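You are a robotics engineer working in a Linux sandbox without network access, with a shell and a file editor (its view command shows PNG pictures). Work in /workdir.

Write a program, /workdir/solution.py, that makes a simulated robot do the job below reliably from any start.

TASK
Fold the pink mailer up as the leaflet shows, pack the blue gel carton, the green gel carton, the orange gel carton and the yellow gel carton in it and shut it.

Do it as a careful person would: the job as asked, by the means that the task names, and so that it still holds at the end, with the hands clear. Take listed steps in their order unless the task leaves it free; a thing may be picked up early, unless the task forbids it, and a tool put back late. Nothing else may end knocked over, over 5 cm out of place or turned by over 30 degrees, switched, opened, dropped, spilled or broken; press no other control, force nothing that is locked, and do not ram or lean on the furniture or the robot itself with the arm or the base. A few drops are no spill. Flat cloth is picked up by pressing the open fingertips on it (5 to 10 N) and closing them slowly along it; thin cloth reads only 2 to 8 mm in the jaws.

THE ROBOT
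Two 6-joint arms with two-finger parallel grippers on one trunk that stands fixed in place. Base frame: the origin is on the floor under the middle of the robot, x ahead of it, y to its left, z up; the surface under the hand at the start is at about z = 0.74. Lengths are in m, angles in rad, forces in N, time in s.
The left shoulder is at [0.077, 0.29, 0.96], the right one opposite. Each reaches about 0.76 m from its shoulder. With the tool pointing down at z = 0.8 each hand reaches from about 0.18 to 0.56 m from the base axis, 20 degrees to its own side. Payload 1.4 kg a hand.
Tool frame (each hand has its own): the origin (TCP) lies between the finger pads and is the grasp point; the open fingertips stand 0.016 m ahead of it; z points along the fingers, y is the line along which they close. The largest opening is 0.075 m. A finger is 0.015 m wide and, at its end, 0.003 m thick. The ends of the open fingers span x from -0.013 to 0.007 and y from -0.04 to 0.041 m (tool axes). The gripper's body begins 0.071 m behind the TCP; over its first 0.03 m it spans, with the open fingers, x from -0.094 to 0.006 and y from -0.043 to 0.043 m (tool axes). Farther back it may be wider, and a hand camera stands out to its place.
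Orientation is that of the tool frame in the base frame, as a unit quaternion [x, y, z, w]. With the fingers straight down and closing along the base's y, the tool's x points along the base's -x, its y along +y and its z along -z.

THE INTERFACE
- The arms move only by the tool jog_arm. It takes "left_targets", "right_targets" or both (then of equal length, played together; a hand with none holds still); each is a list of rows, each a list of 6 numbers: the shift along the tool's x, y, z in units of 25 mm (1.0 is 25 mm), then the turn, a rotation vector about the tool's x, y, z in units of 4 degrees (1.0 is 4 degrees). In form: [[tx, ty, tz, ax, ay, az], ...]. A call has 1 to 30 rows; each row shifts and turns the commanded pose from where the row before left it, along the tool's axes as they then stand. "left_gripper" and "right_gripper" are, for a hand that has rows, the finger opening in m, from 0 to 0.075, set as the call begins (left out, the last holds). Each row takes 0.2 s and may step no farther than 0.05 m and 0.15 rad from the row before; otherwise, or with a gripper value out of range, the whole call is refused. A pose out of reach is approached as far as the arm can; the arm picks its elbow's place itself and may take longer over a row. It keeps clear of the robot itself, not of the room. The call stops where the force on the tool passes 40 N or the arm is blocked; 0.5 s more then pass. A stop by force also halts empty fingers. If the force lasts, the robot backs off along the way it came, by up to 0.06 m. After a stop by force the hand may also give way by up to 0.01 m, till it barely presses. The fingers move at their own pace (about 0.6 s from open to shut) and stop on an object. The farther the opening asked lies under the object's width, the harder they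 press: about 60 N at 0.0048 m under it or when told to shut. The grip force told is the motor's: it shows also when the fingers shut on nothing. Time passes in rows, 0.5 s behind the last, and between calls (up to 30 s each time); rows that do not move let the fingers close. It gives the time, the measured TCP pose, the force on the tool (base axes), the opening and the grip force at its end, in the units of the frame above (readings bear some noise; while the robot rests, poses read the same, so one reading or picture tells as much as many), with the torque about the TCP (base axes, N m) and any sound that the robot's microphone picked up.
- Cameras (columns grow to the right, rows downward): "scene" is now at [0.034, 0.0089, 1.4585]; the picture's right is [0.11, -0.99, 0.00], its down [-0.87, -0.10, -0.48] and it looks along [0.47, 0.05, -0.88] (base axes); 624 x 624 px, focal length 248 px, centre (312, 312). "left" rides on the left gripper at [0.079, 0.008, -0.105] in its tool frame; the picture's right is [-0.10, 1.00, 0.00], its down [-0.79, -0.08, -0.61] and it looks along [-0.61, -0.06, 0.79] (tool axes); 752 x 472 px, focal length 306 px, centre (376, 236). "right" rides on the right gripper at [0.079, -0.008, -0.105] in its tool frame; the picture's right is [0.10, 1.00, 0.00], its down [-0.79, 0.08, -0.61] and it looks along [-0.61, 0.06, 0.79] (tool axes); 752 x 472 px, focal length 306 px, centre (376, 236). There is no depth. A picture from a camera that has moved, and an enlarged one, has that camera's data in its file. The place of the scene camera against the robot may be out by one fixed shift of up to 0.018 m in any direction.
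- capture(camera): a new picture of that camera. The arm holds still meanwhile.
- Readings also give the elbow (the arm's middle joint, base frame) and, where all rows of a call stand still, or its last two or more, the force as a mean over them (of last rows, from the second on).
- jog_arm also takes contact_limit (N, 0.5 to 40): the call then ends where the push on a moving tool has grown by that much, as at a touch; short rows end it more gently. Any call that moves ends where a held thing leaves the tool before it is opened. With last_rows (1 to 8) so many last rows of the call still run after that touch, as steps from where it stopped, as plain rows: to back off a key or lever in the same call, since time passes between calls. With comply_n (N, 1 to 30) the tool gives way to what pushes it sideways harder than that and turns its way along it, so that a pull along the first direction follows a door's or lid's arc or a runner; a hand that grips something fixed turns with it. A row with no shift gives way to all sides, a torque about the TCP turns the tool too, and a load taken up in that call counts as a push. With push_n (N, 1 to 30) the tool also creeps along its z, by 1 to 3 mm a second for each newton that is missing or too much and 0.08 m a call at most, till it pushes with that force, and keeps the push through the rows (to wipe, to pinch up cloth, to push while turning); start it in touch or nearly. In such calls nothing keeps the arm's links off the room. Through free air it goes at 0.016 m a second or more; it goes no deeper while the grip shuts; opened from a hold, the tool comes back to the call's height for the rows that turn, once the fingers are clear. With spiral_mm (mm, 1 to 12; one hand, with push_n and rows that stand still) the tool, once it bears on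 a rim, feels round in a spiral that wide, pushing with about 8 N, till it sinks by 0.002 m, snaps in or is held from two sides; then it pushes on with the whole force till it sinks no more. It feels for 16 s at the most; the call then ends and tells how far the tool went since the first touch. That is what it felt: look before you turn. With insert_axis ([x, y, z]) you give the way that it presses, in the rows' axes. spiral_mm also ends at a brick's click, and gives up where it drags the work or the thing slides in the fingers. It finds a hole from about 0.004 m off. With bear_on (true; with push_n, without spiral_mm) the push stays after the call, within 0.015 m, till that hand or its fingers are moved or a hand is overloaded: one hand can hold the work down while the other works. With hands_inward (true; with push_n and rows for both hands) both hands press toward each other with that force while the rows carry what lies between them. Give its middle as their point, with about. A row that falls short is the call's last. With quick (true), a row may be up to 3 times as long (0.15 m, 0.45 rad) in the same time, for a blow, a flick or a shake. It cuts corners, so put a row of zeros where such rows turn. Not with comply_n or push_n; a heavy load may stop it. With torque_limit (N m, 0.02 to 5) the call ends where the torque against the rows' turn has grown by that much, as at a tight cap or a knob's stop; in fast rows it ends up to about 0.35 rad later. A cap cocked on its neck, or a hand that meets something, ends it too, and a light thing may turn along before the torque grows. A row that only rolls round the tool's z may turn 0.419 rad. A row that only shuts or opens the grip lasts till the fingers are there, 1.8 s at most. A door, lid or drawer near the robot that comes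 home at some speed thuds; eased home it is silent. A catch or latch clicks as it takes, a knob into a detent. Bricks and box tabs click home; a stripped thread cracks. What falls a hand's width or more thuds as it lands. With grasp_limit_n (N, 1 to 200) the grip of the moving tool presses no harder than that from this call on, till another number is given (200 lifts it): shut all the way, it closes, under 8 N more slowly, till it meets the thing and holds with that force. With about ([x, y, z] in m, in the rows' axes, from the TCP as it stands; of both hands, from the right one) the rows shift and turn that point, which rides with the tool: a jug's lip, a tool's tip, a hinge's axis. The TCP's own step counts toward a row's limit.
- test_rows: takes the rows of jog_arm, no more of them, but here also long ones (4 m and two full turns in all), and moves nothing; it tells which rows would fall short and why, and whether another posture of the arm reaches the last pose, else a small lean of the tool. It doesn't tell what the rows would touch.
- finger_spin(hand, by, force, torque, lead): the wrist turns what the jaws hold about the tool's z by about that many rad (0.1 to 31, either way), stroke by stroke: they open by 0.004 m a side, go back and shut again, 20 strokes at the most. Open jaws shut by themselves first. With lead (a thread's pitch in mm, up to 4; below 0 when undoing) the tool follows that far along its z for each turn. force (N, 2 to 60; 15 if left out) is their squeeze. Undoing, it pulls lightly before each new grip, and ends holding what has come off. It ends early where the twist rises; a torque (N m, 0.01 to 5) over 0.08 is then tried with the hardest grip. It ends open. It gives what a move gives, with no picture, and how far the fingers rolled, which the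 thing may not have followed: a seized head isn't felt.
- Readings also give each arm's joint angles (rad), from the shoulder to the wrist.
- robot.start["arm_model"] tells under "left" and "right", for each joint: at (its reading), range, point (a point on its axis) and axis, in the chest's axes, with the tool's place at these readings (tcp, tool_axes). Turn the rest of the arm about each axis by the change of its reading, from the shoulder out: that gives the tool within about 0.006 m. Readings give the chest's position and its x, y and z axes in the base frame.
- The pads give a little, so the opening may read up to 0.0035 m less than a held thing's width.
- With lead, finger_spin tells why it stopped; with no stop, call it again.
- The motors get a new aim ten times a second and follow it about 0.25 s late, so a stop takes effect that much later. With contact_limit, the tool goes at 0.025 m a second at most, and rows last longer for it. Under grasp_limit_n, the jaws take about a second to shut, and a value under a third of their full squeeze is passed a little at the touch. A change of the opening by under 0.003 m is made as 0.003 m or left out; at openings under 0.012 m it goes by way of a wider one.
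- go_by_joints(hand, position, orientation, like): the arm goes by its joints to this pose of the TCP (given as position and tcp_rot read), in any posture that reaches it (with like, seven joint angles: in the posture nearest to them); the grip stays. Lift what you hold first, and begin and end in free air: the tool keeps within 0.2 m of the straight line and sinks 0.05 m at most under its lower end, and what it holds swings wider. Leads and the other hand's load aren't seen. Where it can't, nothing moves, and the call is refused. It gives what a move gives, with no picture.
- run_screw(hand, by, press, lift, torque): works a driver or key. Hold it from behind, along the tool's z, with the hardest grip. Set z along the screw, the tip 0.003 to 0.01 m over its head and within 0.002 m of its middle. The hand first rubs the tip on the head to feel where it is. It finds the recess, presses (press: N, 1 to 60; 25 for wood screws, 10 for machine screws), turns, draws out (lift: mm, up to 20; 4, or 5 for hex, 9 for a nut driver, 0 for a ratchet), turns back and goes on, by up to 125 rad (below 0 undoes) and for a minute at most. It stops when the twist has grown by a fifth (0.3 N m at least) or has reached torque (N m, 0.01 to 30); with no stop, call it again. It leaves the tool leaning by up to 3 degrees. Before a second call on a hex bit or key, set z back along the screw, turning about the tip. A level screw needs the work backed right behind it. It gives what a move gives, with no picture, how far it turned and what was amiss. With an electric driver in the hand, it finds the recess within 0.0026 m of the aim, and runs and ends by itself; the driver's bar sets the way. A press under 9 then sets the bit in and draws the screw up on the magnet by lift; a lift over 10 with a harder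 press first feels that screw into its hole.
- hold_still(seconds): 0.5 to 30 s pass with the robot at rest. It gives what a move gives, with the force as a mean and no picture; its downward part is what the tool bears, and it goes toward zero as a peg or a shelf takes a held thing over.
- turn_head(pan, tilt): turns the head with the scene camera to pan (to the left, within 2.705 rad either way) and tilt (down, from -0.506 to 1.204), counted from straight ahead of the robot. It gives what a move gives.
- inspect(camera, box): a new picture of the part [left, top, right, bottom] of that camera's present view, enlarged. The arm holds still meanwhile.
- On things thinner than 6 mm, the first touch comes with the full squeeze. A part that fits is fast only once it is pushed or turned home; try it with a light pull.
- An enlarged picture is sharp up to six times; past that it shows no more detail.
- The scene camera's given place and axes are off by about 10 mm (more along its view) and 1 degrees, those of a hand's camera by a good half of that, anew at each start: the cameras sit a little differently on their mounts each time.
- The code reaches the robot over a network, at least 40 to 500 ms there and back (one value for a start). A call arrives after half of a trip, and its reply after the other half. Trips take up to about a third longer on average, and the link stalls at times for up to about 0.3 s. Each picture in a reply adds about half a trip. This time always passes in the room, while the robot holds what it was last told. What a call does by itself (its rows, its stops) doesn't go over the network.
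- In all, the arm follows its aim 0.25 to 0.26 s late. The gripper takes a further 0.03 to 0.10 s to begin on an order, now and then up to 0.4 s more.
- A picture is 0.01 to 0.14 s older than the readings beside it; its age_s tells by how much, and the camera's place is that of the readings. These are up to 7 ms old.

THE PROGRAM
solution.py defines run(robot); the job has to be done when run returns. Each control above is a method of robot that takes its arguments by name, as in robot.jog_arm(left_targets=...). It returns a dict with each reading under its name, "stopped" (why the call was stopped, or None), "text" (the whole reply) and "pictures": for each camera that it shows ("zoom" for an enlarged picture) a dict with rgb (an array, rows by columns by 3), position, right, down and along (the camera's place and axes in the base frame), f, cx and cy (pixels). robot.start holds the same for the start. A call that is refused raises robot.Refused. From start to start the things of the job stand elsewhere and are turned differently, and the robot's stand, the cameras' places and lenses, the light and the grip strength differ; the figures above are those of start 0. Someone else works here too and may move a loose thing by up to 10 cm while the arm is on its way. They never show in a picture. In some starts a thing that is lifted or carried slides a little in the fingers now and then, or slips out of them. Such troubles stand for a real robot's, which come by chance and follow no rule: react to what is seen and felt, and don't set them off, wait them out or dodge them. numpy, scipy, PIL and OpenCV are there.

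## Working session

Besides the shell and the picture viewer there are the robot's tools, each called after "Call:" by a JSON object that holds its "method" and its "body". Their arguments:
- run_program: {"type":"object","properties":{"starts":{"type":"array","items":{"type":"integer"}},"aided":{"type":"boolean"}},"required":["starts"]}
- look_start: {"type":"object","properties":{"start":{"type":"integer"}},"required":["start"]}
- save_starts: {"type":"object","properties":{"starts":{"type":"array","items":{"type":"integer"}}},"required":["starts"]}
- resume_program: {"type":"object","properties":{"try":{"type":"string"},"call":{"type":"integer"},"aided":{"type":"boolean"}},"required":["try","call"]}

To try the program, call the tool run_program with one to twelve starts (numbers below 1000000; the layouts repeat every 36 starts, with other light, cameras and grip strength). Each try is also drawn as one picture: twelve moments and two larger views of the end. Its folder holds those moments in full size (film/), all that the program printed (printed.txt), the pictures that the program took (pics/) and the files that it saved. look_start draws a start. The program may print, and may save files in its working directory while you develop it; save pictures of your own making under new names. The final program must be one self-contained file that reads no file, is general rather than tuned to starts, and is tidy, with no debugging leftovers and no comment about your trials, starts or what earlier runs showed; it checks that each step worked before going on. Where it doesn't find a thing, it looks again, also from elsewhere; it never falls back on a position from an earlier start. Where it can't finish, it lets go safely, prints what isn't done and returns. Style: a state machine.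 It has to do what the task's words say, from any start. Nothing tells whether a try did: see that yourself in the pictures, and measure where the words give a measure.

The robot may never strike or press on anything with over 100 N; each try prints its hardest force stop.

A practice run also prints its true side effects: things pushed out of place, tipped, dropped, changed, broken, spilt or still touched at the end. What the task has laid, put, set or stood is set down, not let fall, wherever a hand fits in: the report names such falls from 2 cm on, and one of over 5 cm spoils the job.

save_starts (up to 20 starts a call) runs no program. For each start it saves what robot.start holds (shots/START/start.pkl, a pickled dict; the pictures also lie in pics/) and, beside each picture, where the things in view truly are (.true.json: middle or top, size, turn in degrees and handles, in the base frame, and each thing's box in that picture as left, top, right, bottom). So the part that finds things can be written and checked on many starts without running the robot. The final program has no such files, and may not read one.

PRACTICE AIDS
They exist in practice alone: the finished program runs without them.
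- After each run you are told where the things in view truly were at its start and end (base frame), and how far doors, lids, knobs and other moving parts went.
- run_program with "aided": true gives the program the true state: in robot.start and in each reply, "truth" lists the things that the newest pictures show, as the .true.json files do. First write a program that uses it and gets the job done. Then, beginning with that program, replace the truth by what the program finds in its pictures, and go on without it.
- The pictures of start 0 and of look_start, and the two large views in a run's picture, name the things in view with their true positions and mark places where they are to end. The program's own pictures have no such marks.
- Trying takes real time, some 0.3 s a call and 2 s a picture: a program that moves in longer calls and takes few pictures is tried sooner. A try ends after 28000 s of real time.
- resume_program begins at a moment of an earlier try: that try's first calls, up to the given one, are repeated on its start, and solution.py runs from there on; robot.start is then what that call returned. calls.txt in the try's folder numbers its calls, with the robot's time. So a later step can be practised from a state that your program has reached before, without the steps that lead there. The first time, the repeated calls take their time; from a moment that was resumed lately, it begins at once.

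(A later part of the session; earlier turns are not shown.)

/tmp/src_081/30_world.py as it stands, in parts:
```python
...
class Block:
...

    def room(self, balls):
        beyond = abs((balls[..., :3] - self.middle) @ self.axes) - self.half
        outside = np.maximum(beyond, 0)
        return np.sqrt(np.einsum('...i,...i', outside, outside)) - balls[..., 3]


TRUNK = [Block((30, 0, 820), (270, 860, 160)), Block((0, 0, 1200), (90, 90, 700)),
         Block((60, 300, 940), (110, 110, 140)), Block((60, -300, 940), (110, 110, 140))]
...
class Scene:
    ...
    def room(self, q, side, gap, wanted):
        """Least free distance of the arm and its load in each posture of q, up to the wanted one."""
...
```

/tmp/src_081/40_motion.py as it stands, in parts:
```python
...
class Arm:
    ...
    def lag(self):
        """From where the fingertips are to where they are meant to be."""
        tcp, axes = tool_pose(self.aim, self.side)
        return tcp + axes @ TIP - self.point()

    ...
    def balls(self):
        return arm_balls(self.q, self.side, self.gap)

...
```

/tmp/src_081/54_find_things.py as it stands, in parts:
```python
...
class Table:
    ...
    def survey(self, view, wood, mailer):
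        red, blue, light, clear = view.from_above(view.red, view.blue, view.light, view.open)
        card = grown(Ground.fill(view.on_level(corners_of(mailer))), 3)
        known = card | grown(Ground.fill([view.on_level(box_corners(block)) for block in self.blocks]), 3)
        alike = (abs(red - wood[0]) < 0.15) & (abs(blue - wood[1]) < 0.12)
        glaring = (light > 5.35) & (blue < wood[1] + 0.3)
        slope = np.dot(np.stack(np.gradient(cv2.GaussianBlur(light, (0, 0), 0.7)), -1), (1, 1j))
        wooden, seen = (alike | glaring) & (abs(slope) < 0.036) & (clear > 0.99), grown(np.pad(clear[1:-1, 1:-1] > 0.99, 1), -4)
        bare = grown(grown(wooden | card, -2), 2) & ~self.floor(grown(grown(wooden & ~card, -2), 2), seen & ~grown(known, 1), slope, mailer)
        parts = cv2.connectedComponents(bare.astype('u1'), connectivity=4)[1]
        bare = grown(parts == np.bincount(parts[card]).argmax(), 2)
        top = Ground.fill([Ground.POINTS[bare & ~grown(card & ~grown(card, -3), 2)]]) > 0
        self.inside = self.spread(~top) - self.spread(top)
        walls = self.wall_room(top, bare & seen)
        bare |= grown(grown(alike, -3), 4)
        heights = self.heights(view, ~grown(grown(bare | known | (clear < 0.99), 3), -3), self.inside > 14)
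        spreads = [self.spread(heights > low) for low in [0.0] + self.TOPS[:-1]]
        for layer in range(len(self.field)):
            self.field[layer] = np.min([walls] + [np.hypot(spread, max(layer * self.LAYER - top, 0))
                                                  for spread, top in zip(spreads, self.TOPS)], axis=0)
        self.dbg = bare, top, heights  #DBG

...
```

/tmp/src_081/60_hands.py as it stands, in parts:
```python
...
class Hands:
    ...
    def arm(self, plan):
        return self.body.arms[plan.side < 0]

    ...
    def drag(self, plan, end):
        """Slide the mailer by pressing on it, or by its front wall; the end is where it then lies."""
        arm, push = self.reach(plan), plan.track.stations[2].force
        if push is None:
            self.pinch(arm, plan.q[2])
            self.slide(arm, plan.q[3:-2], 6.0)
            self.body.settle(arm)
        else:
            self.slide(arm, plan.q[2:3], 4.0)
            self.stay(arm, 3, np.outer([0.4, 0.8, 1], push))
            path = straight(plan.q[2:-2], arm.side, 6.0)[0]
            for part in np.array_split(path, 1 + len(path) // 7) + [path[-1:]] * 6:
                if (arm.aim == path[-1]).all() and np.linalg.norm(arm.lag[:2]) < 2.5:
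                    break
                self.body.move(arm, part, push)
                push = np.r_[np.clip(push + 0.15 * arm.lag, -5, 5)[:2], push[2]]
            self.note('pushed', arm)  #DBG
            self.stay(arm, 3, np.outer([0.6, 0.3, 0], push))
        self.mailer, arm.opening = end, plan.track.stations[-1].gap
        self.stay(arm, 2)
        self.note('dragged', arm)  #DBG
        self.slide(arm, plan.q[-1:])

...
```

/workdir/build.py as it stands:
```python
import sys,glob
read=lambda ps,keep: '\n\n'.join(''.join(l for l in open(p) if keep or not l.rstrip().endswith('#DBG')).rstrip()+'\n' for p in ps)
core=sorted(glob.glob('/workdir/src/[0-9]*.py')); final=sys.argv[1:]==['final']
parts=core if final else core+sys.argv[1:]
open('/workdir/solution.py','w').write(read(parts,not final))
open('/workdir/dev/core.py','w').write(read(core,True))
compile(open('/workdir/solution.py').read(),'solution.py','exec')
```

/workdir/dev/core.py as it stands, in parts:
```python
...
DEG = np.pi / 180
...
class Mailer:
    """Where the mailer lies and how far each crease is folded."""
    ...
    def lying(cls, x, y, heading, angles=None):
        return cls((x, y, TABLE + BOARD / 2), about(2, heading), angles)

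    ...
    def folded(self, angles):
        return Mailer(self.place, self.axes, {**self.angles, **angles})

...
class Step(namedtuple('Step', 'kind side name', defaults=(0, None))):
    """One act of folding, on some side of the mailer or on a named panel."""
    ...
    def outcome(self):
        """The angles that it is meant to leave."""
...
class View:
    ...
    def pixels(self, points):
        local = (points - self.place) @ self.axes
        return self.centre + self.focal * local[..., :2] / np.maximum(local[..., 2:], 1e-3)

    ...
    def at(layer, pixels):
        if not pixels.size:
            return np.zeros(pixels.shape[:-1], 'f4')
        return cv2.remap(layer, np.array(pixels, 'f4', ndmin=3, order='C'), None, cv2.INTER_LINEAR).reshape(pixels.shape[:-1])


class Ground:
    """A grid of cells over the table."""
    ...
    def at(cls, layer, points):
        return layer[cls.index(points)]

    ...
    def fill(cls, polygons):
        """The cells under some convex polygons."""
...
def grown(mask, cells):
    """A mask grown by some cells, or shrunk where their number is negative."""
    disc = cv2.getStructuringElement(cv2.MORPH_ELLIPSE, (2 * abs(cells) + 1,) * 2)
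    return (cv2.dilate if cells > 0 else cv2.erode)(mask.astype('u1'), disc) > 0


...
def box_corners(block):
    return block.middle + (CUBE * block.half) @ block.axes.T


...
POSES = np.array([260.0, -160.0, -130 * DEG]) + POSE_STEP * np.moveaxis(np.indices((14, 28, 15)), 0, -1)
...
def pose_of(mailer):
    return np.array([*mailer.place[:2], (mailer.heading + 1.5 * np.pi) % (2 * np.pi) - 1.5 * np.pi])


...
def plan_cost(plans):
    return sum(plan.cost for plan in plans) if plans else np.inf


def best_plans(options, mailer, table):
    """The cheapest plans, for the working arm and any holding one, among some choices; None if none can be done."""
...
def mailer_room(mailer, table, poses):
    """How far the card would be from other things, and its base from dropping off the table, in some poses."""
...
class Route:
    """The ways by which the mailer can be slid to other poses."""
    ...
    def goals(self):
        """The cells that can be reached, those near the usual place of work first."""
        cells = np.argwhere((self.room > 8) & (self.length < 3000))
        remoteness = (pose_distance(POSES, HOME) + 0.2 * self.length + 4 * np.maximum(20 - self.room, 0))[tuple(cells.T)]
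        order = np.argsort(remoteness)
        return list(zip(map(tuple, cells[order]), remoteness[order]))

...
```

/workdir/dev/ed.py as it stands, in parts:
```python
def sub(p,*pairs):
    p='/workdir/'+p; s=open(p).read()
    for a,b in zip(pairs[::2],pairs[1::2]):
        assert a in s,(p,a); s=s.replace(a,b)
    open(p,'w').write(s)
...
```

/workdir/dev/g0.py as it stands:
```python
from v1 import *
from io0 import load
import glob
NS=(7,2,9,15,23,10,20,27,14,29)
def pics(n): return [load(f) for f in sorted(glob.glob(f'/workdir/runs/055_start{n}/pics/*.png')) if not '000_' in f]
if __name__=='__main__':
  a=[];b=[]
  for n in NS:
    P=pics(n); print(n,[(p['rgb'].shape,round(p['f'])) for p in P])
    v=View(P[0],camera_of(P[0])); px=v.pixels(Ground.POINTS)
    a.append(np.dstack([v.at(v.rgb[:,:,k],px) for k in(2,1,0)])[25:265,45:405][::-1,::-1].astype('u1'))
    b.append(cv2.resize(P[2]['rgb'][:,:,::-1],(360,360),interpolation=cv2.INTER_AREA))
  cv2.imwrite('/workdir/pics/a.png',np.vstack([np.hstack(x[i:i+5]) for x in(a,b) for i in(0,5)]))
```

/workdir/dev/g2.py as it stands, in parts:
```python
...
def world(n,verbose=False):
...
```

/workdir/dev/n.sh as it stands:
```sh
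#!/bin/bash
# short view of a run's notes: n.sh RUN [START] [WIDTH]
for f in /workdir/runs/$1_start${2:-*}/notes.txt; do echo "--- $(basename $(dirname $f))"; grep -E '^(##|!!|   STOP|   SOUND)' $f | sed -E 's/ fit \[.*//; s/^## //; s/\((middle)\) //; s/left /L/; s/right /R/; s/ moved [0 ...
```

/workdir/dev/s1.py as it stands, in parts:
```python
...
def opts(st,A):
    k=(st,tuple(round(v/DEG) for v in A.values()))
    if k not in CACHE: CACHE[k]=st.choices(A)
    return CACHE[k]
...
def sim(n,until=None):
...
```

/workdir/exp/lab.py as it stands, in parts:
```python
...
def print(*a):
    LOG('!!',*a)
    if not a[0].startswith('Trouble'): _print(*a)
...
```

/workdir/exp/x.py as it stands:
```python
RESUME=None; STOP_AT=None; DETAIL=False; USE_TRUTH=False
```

```bash
cd /workdir; export OMP_NUM_THREADS=1; cat dev/ed.py; python3 - <<'E'
import sys; sys.path.insert(0,'dev')
from ed import *
sub('src/30_world.py','''    def room(self, balls):
        beyond = abs((balls[..., :3] - self.middle) @ self.axes) - self.half
        outside = np.maximum(beyond, 0)
        return np.sqrt(np.einsum('...i,...i', outside, outside)) - balls[..., 3]
''','''    def room(self, balls):
        """Free distance of some balls; for a middle inside, the way out sideways counts against it."""
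        beyond = abs((balls[..., :3] - self.middle) @ self.axes) - self.half
        outside = np.maximum(beyond, 0)
        distance = np.sqrt(np.einsum('...i,...i', outside, outside))
        return np.where(distance > 0, distance, np.maximum(beyond[..., 0], beyond[..., 1])) - balls[..., 3]
''')
sub('src/54_find_things.py','''        spreads = [self.spread(heights > low) for low in [0.0] + self.TOPS[:-1]]
        for layer in range(len(self.field)):
            self.field[layer] = np.min([walls] + [np.hypot(spread, max(layer * self.LAYER - top, 0))
                                                  for spread, top in zip(spreads, self.TOPS)], axis=0)
''','''        spreads = [self.spread(heights > low) - self.spread(heights <= low) for low in [0.0] + self.TOPS[:-1]]
        for layer, level in enumerate(np.arange(len(self.field)) * self.LAYER):
            self.field[layer] = np.min([walls] + [np.hypot(np.maximum(spread, 0), level - top) if level > top else spread
                                                  for spread, top in zip(spreads, self.TOPS)], axis=0)
''')
sub('src/60_hands.py','''                if (arm.aim == path[-1]).all() and np.linalg.norm(arm.lag[:2]) < 2.5:
                    break
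''','''                behind = np.linalg.norm(arm.lag[:2])
                if behind > 25 or behind < 2.5 and (arm.aim == path[-1]).all():
                    break
''')
E
sed -n 110,210p src/30_world.py; cat src/40_motion.py
```

```text
def sub(p,*pairs):
    p='/workdir/'+p; s=open(p).read()
    for a,b in zip(pairs[::2],pairs[1::2]):
        assert a in s,(p,a); s=s.replace(a,b)
    open(p,'w').write(s)
def cut(p,a,b,new=''):
    p='/workdir/'+p; s=open(p).read(); i=s.index(a); j=s.index(b,i) if b else len(s); open(p,'w').write(s[:i]+new+s[j:])
        distance = np.sqrt(np.einsum('...i,...i', outside, outside))
        return np.where(distance > 0, distance, np.maximum(beyond[..., 0], beyond[..., 1])) - balls[..., 3]


TRUNK = [Block((30, 0, 820), (270, 860, 160)), Block((0, 0, 1200), (90, 90, 700)),
         Block((60, 300, 940), (110, 110, 140)), Block((60, -300, 940), (110, 110, 140))]
SHELF = Block((30, 0, 845), (276, 880, 120))  # the part of the trunk that overhangs the table
SHELF_BRUSHED = Block((30, 0, 850), (252, 880, 110))  # what is left of it if a flap may brush along it
ARM_GAP = 14.0


def trunk_room(balls):
    return np.min([block.room(balls).min(-1) for block in TRUNK], axis=0)


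class Scene:
    """All that one arm has to keep clear of."""

    def __init__(self, mailer, table, other=None, load=None):
        self.mailer, self.table, self.other, self.load = mailer, table, other, load

    def outer_room(self, q, side, gap, wanted):
        """Least free distance from all but the card and the table's top."""
        balls = arm_balls(q, side, gap)
        room = np.minimum(trunk_room(balls[:, :-len(LINKS)]), self.table.room(balls).min(1))
        if self.other is not None:
            room = np.minimum(room, ball_room(balls, self.other, wanted + ARM_GAP).min(1) - ARM_GAP)
        return room

    def room(self, q, side, gap, wanted):
        """Least free distance of the arm and its load in each posture of q, up to the wanted one."""
        joints, tcp, axes = arm_chain(q, side)
        rest = link_balls(joints)
        room = np.minimum(self.outer_room(q, side, gap, wanted), hand_room(self.mailer, tcp, axes, gap, wanted))
        if self.load is not None:
            load = placed(self.load, tcp, axes)
            rest = np.concatenate([rest, load], 1)
            room = np.min([room, trunk_room(load), self.table.room(load).min(1)], axis=0)
        return np.minimum(room, card_room(self.mailer, rest, wanted).min(1))


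JOINT_REACH = np.array([450.0, 500.0, 400.0, 260.0, 190.0, 90.0])


def joint_line(a, b, step=8.0):
    """Postures from a (left out) to b, so close that no part of the arm moves much over step between two."""
    count = int(np.linalg.norm((b - a) * JOINT_REACH) / step) + 1
    return a + (b - a) * np.arange(1, count + 1)[:, None] / count


def find_path(scene, side, gap, start, goal, room=20.0):
    """Corner postures of a free path between two postures (two trees grown toward each other, then shortened).

    From its cramped ends the path has to gain room; the longer the search lasts, the later it may begin with that.
    """
    ends, slack = np.array([start, goal]), 0.0
    end_room = scene.room(ends, side, gap, room)

    def free_part(a, b):
        line = joint_line(a, b)
        away = np.linalg.norm((line[:, None] - ends) * JOINT_REACH, axis=-1)
        needed = np.minimum(end_room - 1.5 - slack / 100 + 0.1 * np.maximum(away - slack, 0), room - 0.01).min(1)
        blocked = np.flatnonzero(scene.room(line, side, gap, room) < needed)
        return (line, True) if not len(blocked) else (line[:blocked[0]], False)

    def trace(tree, index):
        return [] if index < 0 else trace(tree, tree[1][index]) + [tree[0][index]]

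    def grow(tree, target, limit):
        spans = np.linalg.norm((np.array(tree[0]) - target) * JOINT_REACH, axis=1)
        near = int(spans.argmin())
        share = min(1.0, limit / max(spans[near], 1e-6))
        line, whole = free_part(tree[0][near], tree[0][near] + share * (target - tree[0][near]))
        if len(line):
            tree[0].append(line[-1] if whole else line[len(line) // 2])
            tree[1].append(near)
        return len(line) > 0, whole and share == 1.0

    if free_part(start, goal)[1]:
        return [start, goal]
    random = np.random.default_rng(0)
    trees = ([start], [-1]), ([goal], [-1])
    for attempt in range(3000):
        tree, other, slack = trees[attempt % 2], trees[1 - attempt % 2], attempt // 500 * 60.0
        centre = start + random.random() * (goal - start) if random.random() < 0.6 else tree[0][0]
        spread = random.choice([40, 100, 250]) / np.maximum(JOINT_REACH, 200)
        target = np.clip(centre + spread * random.normal(size=6), JOINT_LOW + 0.03, JOINT_HIGH - 0.03)
        if grow(tree, target, 150)[0] and grow(other, tree[0][-1], 1e9)[1]:
            break
    else:
        raise Trouble('no free path for the arm')
    path = trace(trees[0], len(trees[0][0]) - 1) + trace(trees[1], len(trees[1][0]) - 1)[-2::-1]
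    for _ in range(40):
        if len(path) < 3:
            break
        i, j = sorted(random.choice(len(path) - 1, 2, replace=False))
        a, b = (path[k] + random.random() * (path[k + 1] - path[k]) for k in (i, j))
        if free_part(a, b)[1]:
            path = path[:i + 1] + [a, b] + path[j + 1:]
    return path
# ---------------------------------------------------------------- moving the arms

FLEX_PER_NM = np.array([0, 0, 0, 0.6, 0.6, 0.6]) * DEG
MOST_BIAS = np.array([0.06, 0.06, 0.06, 0.12, 0.12, 0.08])
STICTION = np.array([0.26, 0.70, 0.44, 0.41, 0.44, 0.40]) * DEG


class Arm:
    """One arm. Postures are true joint angles: the readings corrected by what its camera has shown."""

    def __init__(self, name, side):
        self.name, self.side = name, side
        self.offsets = np.zeros(6)
        self.reading = self.mount = self.command = self.aim = self.load = None
        self.gap = self.opening = 75.0
        self.lean, self.bias = np.zeros(6), np.zeros(6)

    def read(self, reply):
        angles = reply[self.name + '_joint angles']
        self.reading = np.array([-self.side * angles[0], angles[1], angles[3], angles[4],
                                 self.side * (angles[5] - np.pi / 2), -self.side * angles[6]])
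        self.gap = 1000 * reply[self.name + '_finger_gap']

    def true(self, reading):
        return reading + self.offsets - FLEX_PER_NM * gravity_load(reading)

    def as_read(self, q):
        return q - self.offsets + FLEX_PER_NM * gravity_load(q)

    @property
    def q(self):
        return self.true(self.reading)

    @property
    def pose(self):
        return tool_pose(self.q, self.side)

    @property
    def lag(self):
        """From where the fingertips are to where they are meant to be."""
        tcp, axes = tool_pose(self.aim, self.side)
        return tcp + axes @ TIP - self.point()

    def point(self, spot=TIP):
        tcp, axes = self.pose
        return tcp + axes @ spot

    def posture(self, point, axes, spot=TIP):
        """The posture that brings a spot of the tool to a point."""
        return joints_for(point - apply(axes, spot), axes, self.side)

    def balls(self):
        return arm_balls(self.q, self.side, self.gap)

    def camera(self, q):
        """The place and axes of the hand's camera in some postures."""
        tcp, axes = tool_pose(q, self.side)
        return tcp + axes @ self.mount[0], axes @ self.mount[1]

    def commands(self, path, force=None, spot=TIP):
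        """Commands that take the soft, sticking joints along a path while a spot of the tool pushes with a force."""
        leans = []
        for step in np.diff(np.vstack([self.aim, path]), axis=0):
            self.lean = np.clip(self.lean + step / (0.08 * DEG), -1, 1)
            leans.append(self.lean)
        self.aim = path[-1]
        commands = self.as_read(path) + STICTION * np.array(leans) + self.bias
        if force is not None:
            rates = spot_rates(path, self.side, np.reshape(spot, (-1, 1, 3)))
            commands = commands + apply(rates, np.asarray(force, float)) / STIFFNESS
        return commands

    def correct(self):
        """Push harder toward where the arm is meant to be, up to a limit."""
        error = self.aim - self.q
        self.bias = np.clip(self.bias + error - np.clip(error, -0.1 * DEG, 0.1 * DEG), -MOST_BIAS, MOST_BIAS)

    def rows_to(self, commands):
        """Rows of jog_arm that lead from the present command through the given ones."""
        places, axes = tool_pose(np.vstack([self.command, commands]), self.side)
        back = np.swapaxes(axes[:-1], 1, 2)
        return np.c_[apply(back, np.diff(places, axis=0)) / 25, turn_vector(back @ axes[1:]) / (4 * DEG)].tolist()


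class Body:
    """Both arms and the link to the robot."""

    def __init__(self, robot):
        self.robot = robot
        self.arms = self.left, self.right = Arm('left', 1), Arm('right', -1)
        self.heard = ''
        self.log = []  #DBG
        self.take(robot.start)
        for arm in self.arms:
            arm.command, arm.aim = arm.reading, arm.q

    def other(self, arm):
        return self.arms[arm is self.left]

    def take(self, reply):
        self.reply = reply
        self.heard += reply.get('heard') or ''
        for arm in self.arms:
            arm.read(reply)
            self.log.append((arm.name, arm.command, arm.reading, reply['t'], reply.get('stopped')))  #DBG

    def anchor(self, arm, reading):
        """Give the arm an absolute command, so that the rows start from a known pose."""
        tcp, axes = tool_pose(reading, arm.side)
        self.take(self.robot.go_by_joints(hand=arm.name, position=(tcp / 1000).tolist(),
                                          orientation=Rotation.from_matrix(axes).as_quat().tolist()))
        arm.command, arm.aim, arm.lean = reading, arm.true(reading), np.zeros(6)

    def move(self, arm, path, force=None, spot=TIP, **options):
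        self.send({arm: arm.commands(np.atleast_2d(path), force, spot)}, **options)

    def wait(self, seconds):
        self.take(self.robot.hold_still(seconds=seconds))

    def settle(self, arm, tolerance=0.7):
        """Nudge a free arm until its readings are where it is meant to be."""
        for _ in range(4):
            error = arm.aim - arm.q
            if np.linalg.norm(error * JOINT_REACH) < 1.5 * tolerance:
                break
            wrong = abs(error * JOINT_REACH) > tolerance / 2
            lean = np.where(wrong, np.sign(error), arm.lean)
            step = wrong * error + 0.85 * STICTION * (lean - arm.lean)
            arm.lean = lean
            self.send({arm: np.array([arm.command + step] * 2)})

    def send(self, commands, **options):
        """Play joint commands (one a row) for one or both arms."""
        count = max(map(len, commands.values()))
        commands = {arm: rows[np.minimum(np.arange(count), len(rows) - 1)] for arm, rows in commands.items()}
        sizes = np.max([np.linalg.norm(np.reshape(arm.rows_to(rows), (-1, 2, 3)), axis=2).max(1)
                        for arm, rows in commands.items()], axis=0)
        clock = np.r_[0, np.cumsum(np.floor(sizes / 1.8) + 1)]
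        ticks = np.arange(1, clock[-1] + 1)
        commands = {arm: np.stack([np.interp(ticks, clock, column) for column in np.vstack([arm.command, rows]).T], 1)
                    for arm, rows in commands.items()}
        for first in range(0, len(ticks), 30):
            call, parts = dict(options), {arm: rows[first:first + 30] for arm, rows in commands.items()}
            for arm, part in parts.items():
                call[arm.name + '_targets'], call[arm.name + '_gripper'] = arm.rows_to(part), arm.opening / 1000
                arm.command = part[-1]
            self.take(self.robot.jog_arm(**call))
            stopped = self.reply['stopped']
            if stopped and 'left the tool' in stopped and all(arm.load is None for arm in commands):
                row = first + int(re.search(r'row (\d+)', stopped)[1]) - 1
                rest = {arm: commands[arm][row:] if arm in commands else arm.command[None] for arm in self.arms}
                for arm in self.arms:
                    arm.command = arm.reading
                return self.send(rest, **options)
            if stopped or 'short by' in self.reply['text']:
                for arm in self.arms if stopped else commands:
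                    arm.command, arm.aim = arm.reading, arm.q
                raise Trouble(f"the arm was stopped: {stopped or self.reply['text']}")


def timed(path, scene, side, gap):
    """Postures along a path, one for each row; the rows are the shorter, the nearer the arm is to something."""
    fine = np.vstack([path[0]] + [joint_line(a, b, 5.0) for a, b in zip(path, path[1:])])
    step = np.clip(0.5 * minimum_filter1d(scene.room(fine[1:], side, gap, 80.0), 15), 9.0, 40.0)
    places, axes = tool_pose(fine, side)
    turns = np.linalg.norm(turn_vector(np.swapaxes(axes[:-1], 1, 2) @ axes[1:]), axis=1)
    cost = np.maximum(np.linalg.norm(np.diff(places, axis=0), axis=1) / step, turns / np.minimum(0.11, step / 150))
    clock = np.r_[0, np.cumsum(cost + 1e-9)]
    ticks = np.linspace(0, clock[-1], int(clock[-1]) + 2)[1:]
    return np.stack([np.interp(ticks, clock, column) for column in fine.T], 1)


def straight(corners, side, step, turn_step=3 * DEG):
    """Postures, one for each row, that take the fingertips along straight lines through some postures.

    Also gives for each how many corners lie behind it.
    """
    tcp, axes = tool_pose(np.asarray(corners), side)
    tips, turns = tcp + axes @ TIP, turn_vector(np.swapaxes(axes[:-1], 1, 2) @ axes[1:])
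    rows = np.maximum(np.linalg.norm(np.diff(tips, axis=0), axis=1) / step, np.linalg.norm(turns, axis=1) / turn_step)
    clock = np.r_[0, np.cumsum(rows + 1e-6)]
    progress = np.interp(np.linspace(0, clock[-1], int(clock[-1]) + 2)[1:], clock, np.arange(len(tips)))
    k = np.minimum(progress.astype(int), len(turns) - 1)
    share = (progress - k)[:, None]
    axes = axes[k] @ turn(turns[k] * share)
    path = joints_for(tips[k] + share * (tips[k + 1] - tips[k]) - axes @ TIP, axes, side)
    return np.where(np.isnan(path), np.asarray(corners)[k + 1], path), progress


def between(values, progress):
    values = np.asarray(values, float)
    return np.stack([np.interp(progress, np.arange(len(values)), column) for column in values.T], -1)
```

```bash
cd /workdir; export OMP_NUM_THREADS=1; nproc; python3 build.py exp/lab.py exp/x.py; cd dev; cat > /tmp/a.py <<'E'
import sys; sys.path.insert(0,'/workdir/dev')
from s1 import *
import g2,s1
v,m,cs,tray,S=world('/workdir/runs/081_start63/map1.pkl')
print(pose_of(m)/(1,1,DEG),mailer_room(m,S,pose_of(m)),tray.middle,tray.heading/DEG)
ims=[]
px=v.pixels(Ground.POINTS); bare,top,h=S.dbg
im=np.dstack([v.at(v.rgb[:,:,k],px) for k in(2,1,0)])
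im[h>0]=im[h>0]*.4+np.c_[0*h[h>0],255-h[h>0]*.8,h[h>0]*.8]*.6
im[top^grown(top,-1)]=(255,0,0); t=Ground.fill([box_corners(tray)])>0; im[t^grown(t,-1)]=(255,0,255)
cv2.imwrite('/workdir/pics/a.png',cv2.resize(im[25:265,45:405][::-1,::-1].clip(0,255).astype('u1'),None,fx=3,fy=3))
W=world
s1.world=lambda n:W('/workdir/runs/081_start63/map1.pkl')
sim(63)
E
time python3 /tmp/a.py
```

```text
1
[334.2 213.7 -83.5] -3.283081 [580.8  25.3 744. ] 21.121754
63 (334,214,6) ~(293,231,15) ~(256,238,23) NOTOW to [340. 220. 100.] NODRAG to [340. 220. 100.] cpu 20
real	0m21.245s
user	0m21.014s
sys	0m0.196s
```

View /workdir/pics/a.png

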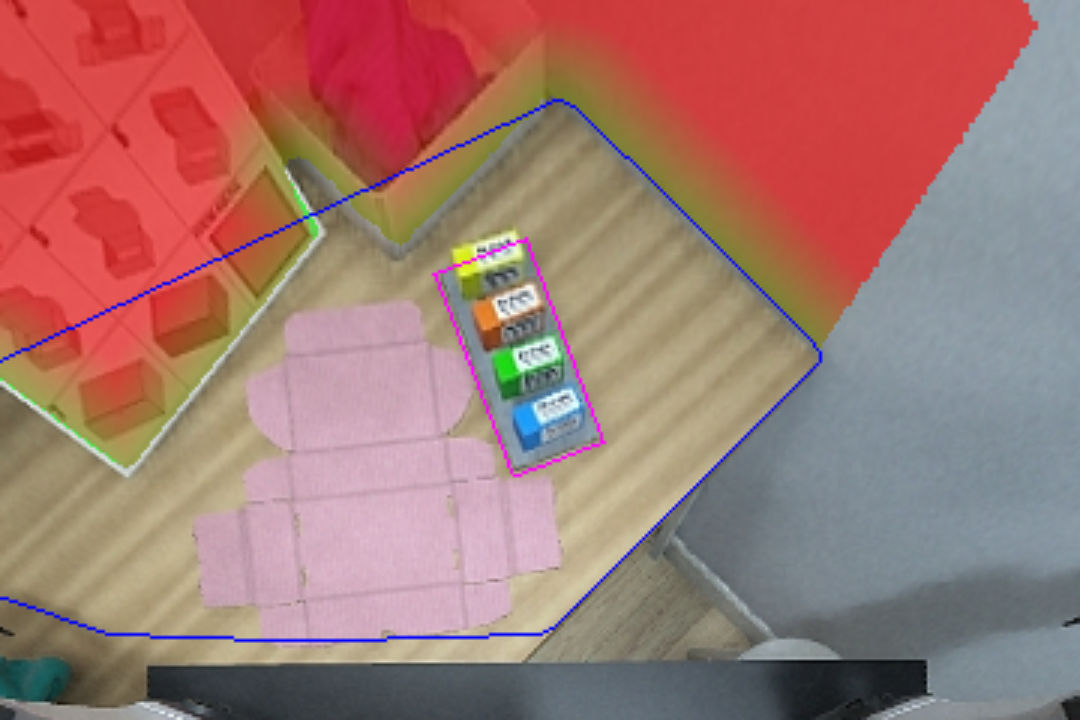

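```bash
cd /workdir; export OMP_NUM_THREADS=1; cat > /tmp/a.py <<'E'
import sys; sys.path.insert(0,'/workdir/dev')
from s1 import *
v,m,cs,tray,S=world('/workdir/runs/081_start63/map1.pkl')
flat,raised=m.angles,{**m.angles,**Step('pry front').outcome()}; pry,fold=opts(Step('pry front'),flat),opts(Step('fold front'),raised)
def cc(m): return plan_cost(best_plans(pry,m,S)),plan_cost(best_plans(fold,m.folded(raised),S))
print('start',cc(m))
r=Route(m,S,True); print(r.least)
g=r.goals(); print(len(g))
for cell,rem in g[:60]:
    p=POSES[cell]; print(p/(1,1,DEG)+(0,0,90),'room %.0f len %.0f'%(r.room[cell],r.length[cell]),np.round(cc(Mailer.lying(*p)),2).tolist())
E
time python3 /tmp/a.py
```

```text
start (inf, inf)
-4.283081
130
[300. 220.  10.] room 25 len 123 [inf, inf]
[280. 180.  20.] room 18 len 183 [inf, inf]
[280. 220.  10.] room 34 len 143 [inf, inf]
[260. 200.  10.] room 22 len 172 [inf, inf]
[300. 240.  10.] room 24 len 132 [inf, inf]
[280. 200.  10.] room 15 len 152 [inf, inf]
[260. 220.  10.] room 24 len 163 [inf, inf]
[280. 200.  20.] room 14 len 163 [inf, inf]
[280. 240.  10.] room 43 len 152 [inf, inf]
[280. 240.   0.] room 22 len 162 [inf, inf]
[320. 260.   0.] room 26 len 170 [inf, inf]
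[300. 260.  10.] room 20 len 152 [inf, inf]
[300. 240.   0.] room 15 len 142 [inf, inf]
[300. 260.   0.] room 33 len 162 [inf, inf]
[340. 260.   0.] room 17 len 190 [inf, inf]
[260. 180.  20.] room 12 len 204 [inf, inf]
[260. 240.  10.] room 24 len 172 [inf, inf]
[260. 240.   0.] room 29 len 182 [inf, inf]
[280. 260.  10.] room 31 len 160 [inf, inf]
[280. 260.   0.] room 40 len 170 [inf, inf]
[260. 200.  20.] room 12 len 192 [inf, inf]
[320. 280. -10.] room 21 len 201 [inf, inf]
[300. 280.   0.] room 26 len 182 [inf, inf]
[260. 260.  10.] room 24 len 180 [inf, inf]
[260. 260.   0.] room 32 len 190 [inf, inf]
[300. 280. -10.] room 28 len 195 [inf, inf]
[280. 260. -10.] room 17 len 181 [inf, inf]
[260. 260. -10.] room 20 len 201 [inf, inf]
[260. 220.  20.] room 12 len 191 [inf, inf]
[280. 280.   0.] room 39 len 190 [inf, inf]
[260. 220.   0.] room 10 len 212 [inf, inf]
[280. 280. -10.] room 35 len 201 [inf, inf]
[280. 220.  20.] room 9 len 220 [inf, inf]
[320. 280.   0.] room 14 len 191 [inf, inf]
[280. 240.  30.] room 14 len 225 [inf, inf]
[260. 280.  10.] room 24 len 188 [inf, inf]
[340. 280. -10.] room 14 len 212 [inf, inf]
[280. 240.  20.] room 10 len 199 [inf, inf]
[260. 280.   0.] room 33 len 199 [inf, inf]
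[320. 300. -10.] room 20 len 221 [inf, inf]
[280. 280.  10.] room 17 len 180 [inf, inf]
[260. 280. -10.] room 23 len 209 [inf, inf]
[260. 240.  20.] room 12 len 199 [inf, inf]
[300. 300. -10.] room 32 len 215 [inf, inf]
[280. 300.   0.] room 22 len 210 [inf, inf]
[300. 300. -20.] room 25 len 228 [inf, inf]
[300. 260. -10.] room 9 len 226 [inf, inf]
[280. 300. -10.] room 44 len 221 [inf, inf]
[320. 300. -20.] room 18 len 234 [inf, inf]
[280. 300. -20.] room 32 len 234 [inf, inf]
[260. 300.   0.] room 35 len 219 [inf, inf]
[260. 260.  20.] room 12 len 208 [inf, inf]
[260. 300. -10.] room 24 len 229 [inf, inf]
[280. 280. -20.] room 14 len 217 [inf, inf]
[280. 240.  40.] room 11 len 270 [inf, inf]
[280. 320. -10.] room 29 len 241 [inf, inf]
[300. 300.   0.] room 11 len 217 [inf, inf]
[300. 320. -10.] room 17 len 235 [inf, inf]
[280. 320. -20.] room 28 len 254 [inf, inf]
[260. 300.  10.] room 14 len 209 [inf, inf]
real	0m9.511s
user	0m9.383s
sys	0m0.120s
```

```bash
cd /workdir; export OMP_NUM_THREADS=1; cat > /tmp/a.py <<'E'
import sys; sys.path.insert(0,'/workdir/dev')
from s1 import *
v,m,cs,tray,S=world('/workdir/runs/081_start63/map1.pkl')
flat,raised=m.angles,{**m.angles,**Step('pry front').outcome()}; pry,fold=opts(Step('pry front'),flat),opts(Step('fold front'),raised)
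def cc(m): return plan_cost(best_plans(pry,m,S)),plan_cost(best_plans(fold,m.folded(raised),S))
r=Route(m,S,True); print(r.least)
for cell in map(tuple,np.argwhere(r.room>-3)):
    p=POSES[cell]; c=cc(Mailer.lying(*p))
    if max(c)<np.inf: print(p/(1,1,DEG)+(0,0,90),'room %.0f len %.0f'%(r.room[cell],r.length[cell]),np.round(c,2).tolist())
import glob
print(glob.glob('/workdir/runs/*_start27'))
E
time python3 /tmp/a.py; cat runs/081_start63/printed.txt | head; cat src/10_kin.py
```

```text
-4.283081
[340. 160. 100.] room -2 len 995 [0.43, 0.08]
[340. 180. 100.] room 17 len 687 [0.41, 0.0]
[340. 200. 100.] room 35 len 681 [0.36, 0.0]
[340. 220. 100.] room 50 len 676 [0.33, 0.0]
[340. 240. 100.] room 34 len 681 [0.42, 0.0]
[340. 260. 100.] room 18 len 687 [0.41, 0.0]
[340. 280. 100.] room 4 len 828 [0.41, 0.0]
[360. 180. 100.] room 9 len 737 [0.39, 0.01]
[360. 200.  90.] room 10 len 702 [0.43, 0.0]
[360. 200. 100.] room 28 len 689 [0.37, 0.0]
[360. 220.  90.] room 8 len 719 [0.43, 0.0]
[360. 220. 100.] room 37 len 683 [0.34, 0.0]
[360. 240. 100.] room 22 len 689 [0.43, 0.0]
[360. 260. 100.] room 6 len 795 [0.42, 0.0]
[380. 180. 100.] room 2 len 891 [0.41, 0.0]
[380. 200.  90.] room 3 len 873 [0.45, 0.0]
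[380. 200. 100.] room 21 len 709 [0.38, 0.0]
[380. 220. 100.] room 26 len 703 [0.35, 0.0]
[380. 240. 100.] room 9 len 747 [0.32, 0.0]
[400. 200. 100.] room 14 len 730 [0.39, 0.0]
[400. 220. 100.] room 9 len 762 [0.35, 0.0]
[420. -20.  20.] room 1 len 200438 [0.32, 0.0]
[420.   0.  10.] room -0 len 200260 [0.52, 0.03]
[420.   0.  20.] room -2 len 200487 [0.34, 0.0]
[420. 200. 100.] room 7 len 822 [0.4, 0.0]
[440. -60.  30.] room -1 len 200583 [0.42, 0.01]
[440. -40.  20.] room 10 len 200275 [0.4, 0.02]
[440. -20.  20.] room 21 len 200229 [0.43, 0.0]
[440.   0.  20.] room 6 len 200209 [0.42, 0.0]
[460. -60.  30.] room 14 len 200307 [0.48, 0.03]
[460. -40.  20.] room 5 len 200363 [0.55, 0.04]
[460. -40.  30.] room 3 len 200439 [0.44, 0.02]
[460. -20.  20.] room 14 len 200238 [0.45, 0.02]
[460.   0.  20.] room 4 len 200350 [0.44, 0.03]
[480. -60.  40.] room -0 len 200638 [0.62, 0.06]
[480. -60.  50.] room -2 len 200791 [0.73, 0.01]
[500. -60.  50.] room 9 len 200477 [0.73, 0.19]
['/workdir/runs/055_start27']
Not done: stopped in fold_walls; the mailer is not shut; cartons not packed: blue, green, orange, yellow.
t 661 cpu 79 mem 344
# ---------------------------------------------------------------- arm kinematics

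UPPER_ARM, FOREARM, WRIST_LINK, SHOULDER_OUT, ELBOW_ZERO = 264.0, 252.2, 73.7, 20.0, 0.2402
WRIST_TO_TCP = np.array([44.0, 0.0, 166.6])
JOINT_LOW = np.array([-2.5, -1.536, 0.42, -1.536, -1.536, -2.059])
JOINT_HIGH = np.array([2.5, 2.059, 3.054, 1.536, 1.536, 2.059])
STIFFNESS = np.array([80.0, 80.0, 80.0, 10.0, 10.0, 10.0]) * 1000
TIP = np.array([0.0, 0.0, 16.0])


def arm_base(side):
    return np.array([60.0, 300.0 * side, 960.0])


def arm_chain(q, side):
    """Shoulder, elbow, the two wrist joints, the TCP and the tool axes at joint angles q."""
    swing, shoulder, elbow, bend, yaw, roll = np.moveaxis(np.asarray(q, float), -1, 0)
    pitch = shoulder + elbow + bend
    out = np.stack([np.cos(swing), np.sin(swing), 0 * swing], -1)
    points = [arm_base(side) + SHOULDER_OUT * out]
    for length, angle in ((UPPER_ARM, shoulder), (FOREARM, shoulder + elbow - ELBOW_ZERO), (WRIST_LINK, pitch)):
        points.append(points[-1] + length * (np.sin(angle)[..., None] * out + np.cos(angle)[..., None] * UP))
    axes = about(2, swing) @ about(1, pitch) @ about(0, -yaw) @ about(2, roll)
    return points, points[-1] + axes @ WRIST_TO_TCP, axes


def tool_pose(q, side):
    return arm_chain(q, side)[1:]


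def joints_for(tcp, axes, side):
    """Joint angles that give a tool pose; nan where it is out of reach."""
    wrist = tcp - axes @ WRIST_TO_TCP - arm_base(side)
    swing = np.arctan2(wrist[..., 1], wrist[..., 0])
    local = about(2, -swing) @ axes
    pitch = np.arctan2(local[..., 0, 2], local[..., 2, 2]) % (2 * np.pi)
    yaw = np.arcsin(np.clip(local[..., 1, 2], -1, 1))
    roll = np.arctan2(local[..., 1, 0], local[..., 1, 1])
    out = np.hypot(wrist[..., 0], wrist[..., 1]) - SHOULDER_OUT - WRIST_LINK * np.sin(pitch)
    up = wrist[..., 2] - WRIST_LINK * np.cos(pitch)
    cosine = (out ** 2 + up ** 2 - UPPER_ARM ** 2 - FOREARM ** 2) / (2 * UPPER_ARM * FOREARM)
    fold = np.where(abs(cosine) <= 1, np.arccos(np.clip(cosine, -1, 1)), np.nan)
    shoulder = np.arctan2(out, up) - np.arctan2(FOREARM * np.sin(fold), UPPER_ARM + FOREARM * np.cos(fold))
    elbow = fold + ELBOW_ZERO
    return np.stack([swing, shoulder, elbow, pitch - shoulder - elbow, yaw, roll], -1)


def spot_rates(q, side, spot):
    """How a spot of the tool moves with each joint (one row for each joint)."""
    tcp, axes = tool_pose(q[..., None, :] + 1e-5 * np.eye(7, 6), side)
    places = tcp + apply(axes, spot)
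    return (places[..., :6, :] - places[..., 6:, :]) / 1e-5


def joint_room(q):
    """How far the nearest joint is from its end; negative where q is not feasible."""
    return np.nan_to_num(np.minimum(q - JOINT_LOW, JOINT_HIGH - q).min(-1), nan=-1.0)


def gravity_load(q):
    """Rough torque (N m) that the arm's weight puts on each joint."""
    def energy(angles):
        (_, elbow, bend, wrist), _, axes = arm_chain(angles, 1)
        hand = wrist + axes @ np.array([8.0, 0.0, 75.0])
        return 9.81e-3 * (1.15 * elbow + 0.5 * bend + 0.8 * wrist + 0.7 * hand)[..., 2]
    q = np.asarray(q, float)[..., None, :]
    step = 1e-4 * np.eye(6)
    return (energy(q + step) - energy(q - step)) / 2e-4
real	0m31.877s
user	0m31.711s
sys	0m0.115s
```

```bash
cd /workdir; bash dev/n.sh 081 57 | tail -14; grep -n -A42 'roll first side' runs/081_start57/notes.txt | head -64 | cut -c1-170
```

```text
c580 fold ear (Lback ear) LR 0.1 -> LBE=91 | (339,143,0)
c629 lift side (right) RL 0.0 -> Ro=51 Ri=22 | (339,143,-0)
c649 curl side (right) L 0.1 -> Ro=43 Rt=43 Ri=16 | (340,147,-0) moved 5
c669 drag to [380. 100.   0.] L 0.0 ->  | (382,102,0)
   STOP stopped in row 1 (Rhand): the held thing Lthe tool; the commanded pose is now the measured one
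c821 roll first side (right) RL 0.2 -> F=83 B=81 RFE=84 Ro=52 Rt=53 Ri=62 LFE=72 LBE=80 | (393,99,-1) moved 11
c970 roll first side (right) RL 0.2 -> F=83 B=80 Ro=52 Rt=53 Ri=61 LFE=81 LBE=90 | (394,100,-1)
   STOP stopped in row 3 (Rhand): the held thing Lthe tool; the commanded pose is now the measured one
c1124 roll first side (right) RL 0.4 -> F=83 B=80 Ro=52 Rt=53 Ri=61 | (403,98,-2) moved 9
c1279 roll first side (right) RL 0.4 -> F=83 B=81 RFE=80 Ro=52 Rt=53 Ri=62 LFE=90 | (410,99,-2) moved 6
   STOP stopped in row 3 (Rhand): the held thing Lthe tool; the commanded pose is now the measured one
c1439 roll first side (right) RL 0.6 -> F=82 B=81 Ro=52 Rt=53 Ri=62 LFE=81 LBE=85 | (414,100,-3) moved 5
!! Trouble in fold_sides: roll first side (right) did not work
!! Not done: stopped in fold_sides; the mailer is not shut; cartons not packed: blue, green, orange, yellow.
220:== roll first side (right) RL 0.2 t1363
221-   tip [166.4 -30.   67.1] z [-7.8  2.8 -5.7] x [-2.2 -9.6 -1.6]
222-   tip [-62.3   6.7  57.8] z [ 5.8  1.  -8.1] x [8.  1.  5.9]
223-   check 277 11
224- touch   l c679 gap 72.9 lag 3 1 5 rot 0 -1 -0 F 1 1 -3 W 7 1 | RBE=88 LBE=92 | mv -0 1 1 
225- hold    l c680 gap 72.5 lag 3 -9 -1 rot -1 -0 -1 F 0 1 -9 W 17 1 | B=80 LBE=96 | mv -1 3 -0 
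226- cinch   l c681 gap 63.2 lag 0 -7 -3 rot -1 0 -0 F 1 2 -9 W 16 1 | F=81 B=82 LFE=87 LBE=95 | mv -1 3 -0 
227- cinch   l c682 gap 53.4 lag 0 -5 -2 rot -1 0 -0 F 1 2 -8 W 17 2 | F=86 B=84 LFE=85 | mv -1 3 -0 
228- cinch   l c683 gap 44.9 lag -0 -4 -2 rot -1 1 -0 F 1 3 -8 W 15 1 | F=89 B=86 LFE=84 | mv -1 3 -0 
229- cinch   l c684 gap 37.1 lag 0 -3 -0 rot -1 -0 0 F 0 4 -8 W 18 1 | F=92 B=87 LFE=86 LBE=96 | mv -1 3 -0 
230- cinch   l c685 gap 29.3 lag 0 -3 1 rot -1 -0 0 F 1 5 -9 W 18 0 | B=85 LBE=92 | mv -1 4 -0 
231- at 2    r c692 gap 44.1 lag -0 -1 -1 rot -0 0 0 F -2 1 -2 W 17 5 | Ro=42 Rt=50 Ri=9 | mv -1 4 -0 
232- at 3    r c694 gap 44.1 lag 1 1 -1 rot 0 -0 -1 F -3 1 -2 W 17 2 | Ro=57 Ri=13 | mv -1 4 -0 
233- at 4    r c695 gap 44.1 lag 0 -0 1 rot 0 0 -0 F -3 0 -3 W 16 4 | Ro=69 | mv -1 4 -0 
234- at 5    r c696 gap 47.2 lag -3 1 5 rot 0 1 0 F -2 0 -2 W 16 5 | RFE=89 Ro=80 | mv -1 4 -0 
235- at 6    r c697 gap 47.2 lag -1 0 1 rot 0 0 0 F -2 -0 -1 W 16 4 | RBE=89 Ro=88 | mv -1 4 -0 
236- at 7    r c698 gap 50.3 lag 1 -0 -2 rot -0 -0 -0 F -2 0 -4 W 15 5 | Ro=86 Rt=69 Ri=19 | mv -1 4 -0 
237- at 8    r c699 gap 50.3 lag 4 -1 -4 rot -1 -1 -0 F -1 -0 -5 W 16 5 | Rt=80 Ri=29 | mv -1 4 -0 
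238- at 9    r c700 gap 45.2 lag -0 -1 0 rot -0 1 0 F 0 0 -5 W 15 6 | Rt=86 Ri=33 | mv -1 4 -0 
239- at 10   r c701 gap 41.3 lag -3 1 6 rot 0 1 -0 F -0 1 -4 W 16 4 | Rt=84 Ri=49 | mv -1 4 -0 
240- at 11   r c702 gap 37.8 lag -3 2 3 rot 1 1 -0 F 0 0 -1 W 16 10 | Ro=88 Rt=82 Ri=65 | mv -1 4 -0 
241- at 12   r c703 gap 31.6 lag -4 4 3 rot 1 0 -0 F -0 1 -6 W 16 3 | Ro=90 Rt=88 Ri=67 | mv -1 4 -0 
242-   STOP stopped in row 1 (right hand): the held thing left the tool; the commanded pose is now the measured one
243- at 13   r c707 gap 14.0 lag -6 4 6 rot 1 1 0 F 1 -0 -5 W 17 7 | B=84 Rt=71 Ri=103 LBE=89 | mv -2 5 -0 
244- squeezedr c716 gap 8.6 lag -3 3 0 rot 1 1 -0 F 1 -0 -1 W 16 2 | Rt=68 Ri=112 LBE=88 | mv -2 6 -0  u101.99 h1.54
245- squeezedr c723 gap 8.6 lag -3 3 1 rot 0 1 -0 F 1 0 -0 W 15 1 | LFE=84 LBE=87 | mv -1 7 -0  u101.96 h1.45
246- seat 0.8 7r c725 gap 9.0 lag -3 1 -1 rot -0 1 -0 F -1 1 -9 W 16 10 | LFE=82 | mv -1 7 -0  u101.84 h1.45
247- seat 1.1 6r c726 gap 9.0 lag -3 2 1 rot 0 1 -0 F -1 1 -10 W 15 10 |  | mv -1 7 -0  u101.95 h1.44
248- seat 1.3 7r c727 gap 9.0 lag -3 1 2 rot -0 1 -0 F -2 1 -11 W 15 11 | Ri=111 | mv -1 7 -0  u101.95 h1.43
249- seat 1.6 9r c728 gap 9.0 lag -3 1 2 rot -0 1 -0 F -2 1 -13 W 15 13 | Rt=69 | mv -1 7 -0  u101.94 h1.41
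250- seat 1.8 11r c729 gap 9.0 lag -4 1 3 rot -0 1 -0 F -2 1 -15 W 16 14 |  | mv -1 7 -0  u102.05 h1.39
251- seat 2.0 13r c730 gap 9.4 lag -4 1 3 rot -0 1 -0 F -3 1 -17 W 16 15 |  | mv -1 7 -0  u101.93 h1.38
252- seat 2.2 16r c731 gap 9.4 lag -4 1 -4 rot -0 2 -1 F -2 -0 -15 W 16 14 |  | mv -1 7 -0  u101.92 h1.35
253- seat 2.2 13r c732 gap 9.4 lag -4 0 -3 rot -0 2 -0 F -2 0 -13 W 16 12 |  | mv -1 7 -0  u101.91 h1.34
254- seat 2.2 10r c733 gap 9.4 lag -4 1 -2 rot -0 2 -1 F -2 0 -11 W 15 11 |  | mv -1 7 -0  u101.91 h1.34
255- seat 2.2 9r c734 gap 9.4 lag -5 1 -0 rot -0 2 -0 F -2 0 -10 W 15 10 |  | mv -1 7 -0  u102.02 h1.33
256- seat 2.2 9r c735 gap 9.4 lag -5 1 1 rot -0 2 -0 F -2 1 -11 W 15 11 |  | mv -1 7 -0  u102.02 h1.33
257- seat 2.2 10r c736 gap 9.4 lag -5 1 2 rot -0 2 -0 F -2 1 -13 W 16 12 |  | mv -1 7 -0  u102.02 h1.33
258- squeezedr c744 gap 8.6 lag -2 3 1 rot 1 0 -0 F 1 -0 -0 W 15 4 | Rt=68 Ri=112 LFE=81 LBE=86 | mv 0 8 -0  u102.10 h1.53
259- seat 0.8 10r c746 gap 9.0 lag -2 1 -1 rot 0 1 -0 F -1 0 -10 W 14 10 | LFE=80 | mv 0 8 -0  u101.99 h1.53
260- seat 1.1 9r c747 gap 9.0 lag -3 1 0 rot 0 1 -0 F -2 1 -11 W 15 10 |  | mv 0 8 -0  u101.87 h1.51
261- seat 1.3 9r c748 gap 9.0 lag -3 1 2 rot 0 1 -0 F -2 1 -12 W 15 12 |  | mv 0 8 -0  u101.98 h1.51
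262- seat 1.6 10r c749 gap 9.0 lag -3 1 3 rot 0 1 -0 F -3 1 -14 W 15 13 |  | mv 0 8 -0  u101.97 h1.49
--
305:## c821 roll first side (right) RL 0.2 -> F=83 B=81 RFE=84 Ro=52 Rt=53 Ri=62 LFE=72 LBE=80 | (393,99,-1) moved 11 d0.02
306:== roll first side (right) RL 0.2 t1551
307-   tip [139.8  10.   57.2] z [-6.2  6.4 -4.5] x [-5.2 -7.7 -3.8]
308-   tip [-71.4   0.4  51.7] z [ 5.3  0.1 -8.5] x [ 8.5 -0.1  5.3]
309-   check 307 4
310- touch   l c831 gap 63.6 lag 1 1 5 rot 0 -0 -0 F 2 1 -3 W 5 2 | RFE=88 | mv 0 1 1 
311- hold    l c832 gap 63.2 lag 0 -2 1 rot 0 0 -1 F 2 1 -10 W 15 2 | B=82 | mv 0 1 1 
312- cinch   l c833 gap 56.6 lag -1 -2 1 rot 0 0 -1 F 3 1 -11 W 16 2 | F=85 B=86 | mv 0 1 1 
313- cinch   l c834 gap 51.1 lag -3 -1 0 rot 0 1 -0 F 4 1 -11 W 15 2 | F=88 B=89 LBE=79 | mv 0 1 1 
314- cinch   l c835 gap 45.6 lag -3 -0 1 rot 0 0 0 F 5 1 -12 W 16 2 | F=90 B=91 LFE=74 LBE=82 | mv 0 1 1 
315- cinch   l c836 gap 41.0 lag -2 1 2 rot 0 0 -0 F 5 1 -12 W 15 2 | F=88 LFE=77 LBE=84 | mv 0 1 1 
316- cinch   l c837 gap 36.7 lag -4 2 3 rot 1 0 -0 F 7 1 -13 W 17 2 | F=82 | mv 0 1 1 
317- at 2    r c845 gap 23.0 lag 1 -1 -1 rot -0 -0 -0 F -3 2 -2 W 15 3 | RBE=89 Rt=50 Ri=65 Rw=1 LFE=78 LBE=85 | mv 0 1 1 
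318- at 3    r c846 gap 23.0 lag -0 -0 0 rot -0 0 0 F -4 2 -2 W 16 3 | Ro=60 | mv 0 1 1 
319- at 4    r c847 gap 26.1 lag -2 0 3 rot 1 1 0 F -4 2 -3 W 16 3 | Ro=75 Rt=49 Ri=64 | mv 0 1 1 
320- at 5    r c848 gap 26.1 lag 1 0 0 rot 0 -0 0 F -6 3 -4 W 16 7 | Ro=79 LFE=80 LBE=88 | mv 0 1 1 
321- at 6    r c849 gap 29.6 lag 3 0 -1 rot -0 -0 -0 F -7 3 -5 W 15 9 | Ro=84 Ri=67 | mv 0 1 1 
322- at 7    r c850 gap 27.7 lag 4 0 -2 rot -0 -0 -0 F -6 3 -7 W 15 5 | Ro=85 Rt=51 Ri=76 LBE=89 | mv 0 1 1 
323- at 8    r c851 gap 25.4 lag 2 -0 -1 rot -0 -1 -0 F -2 -1 -1 W 16 6 | Rt=52 Ri=82 LBE=90 | mv -1 1 -0 
324- at 9    r c852 gap 24.2 lag -0 -0 3 rot 0 0 -0 F -3 1 -4 W 15 11 | RFE=89 Ro=86 Ri=87 Rw=2 LBE=92 | mv -1 1 -0 
```

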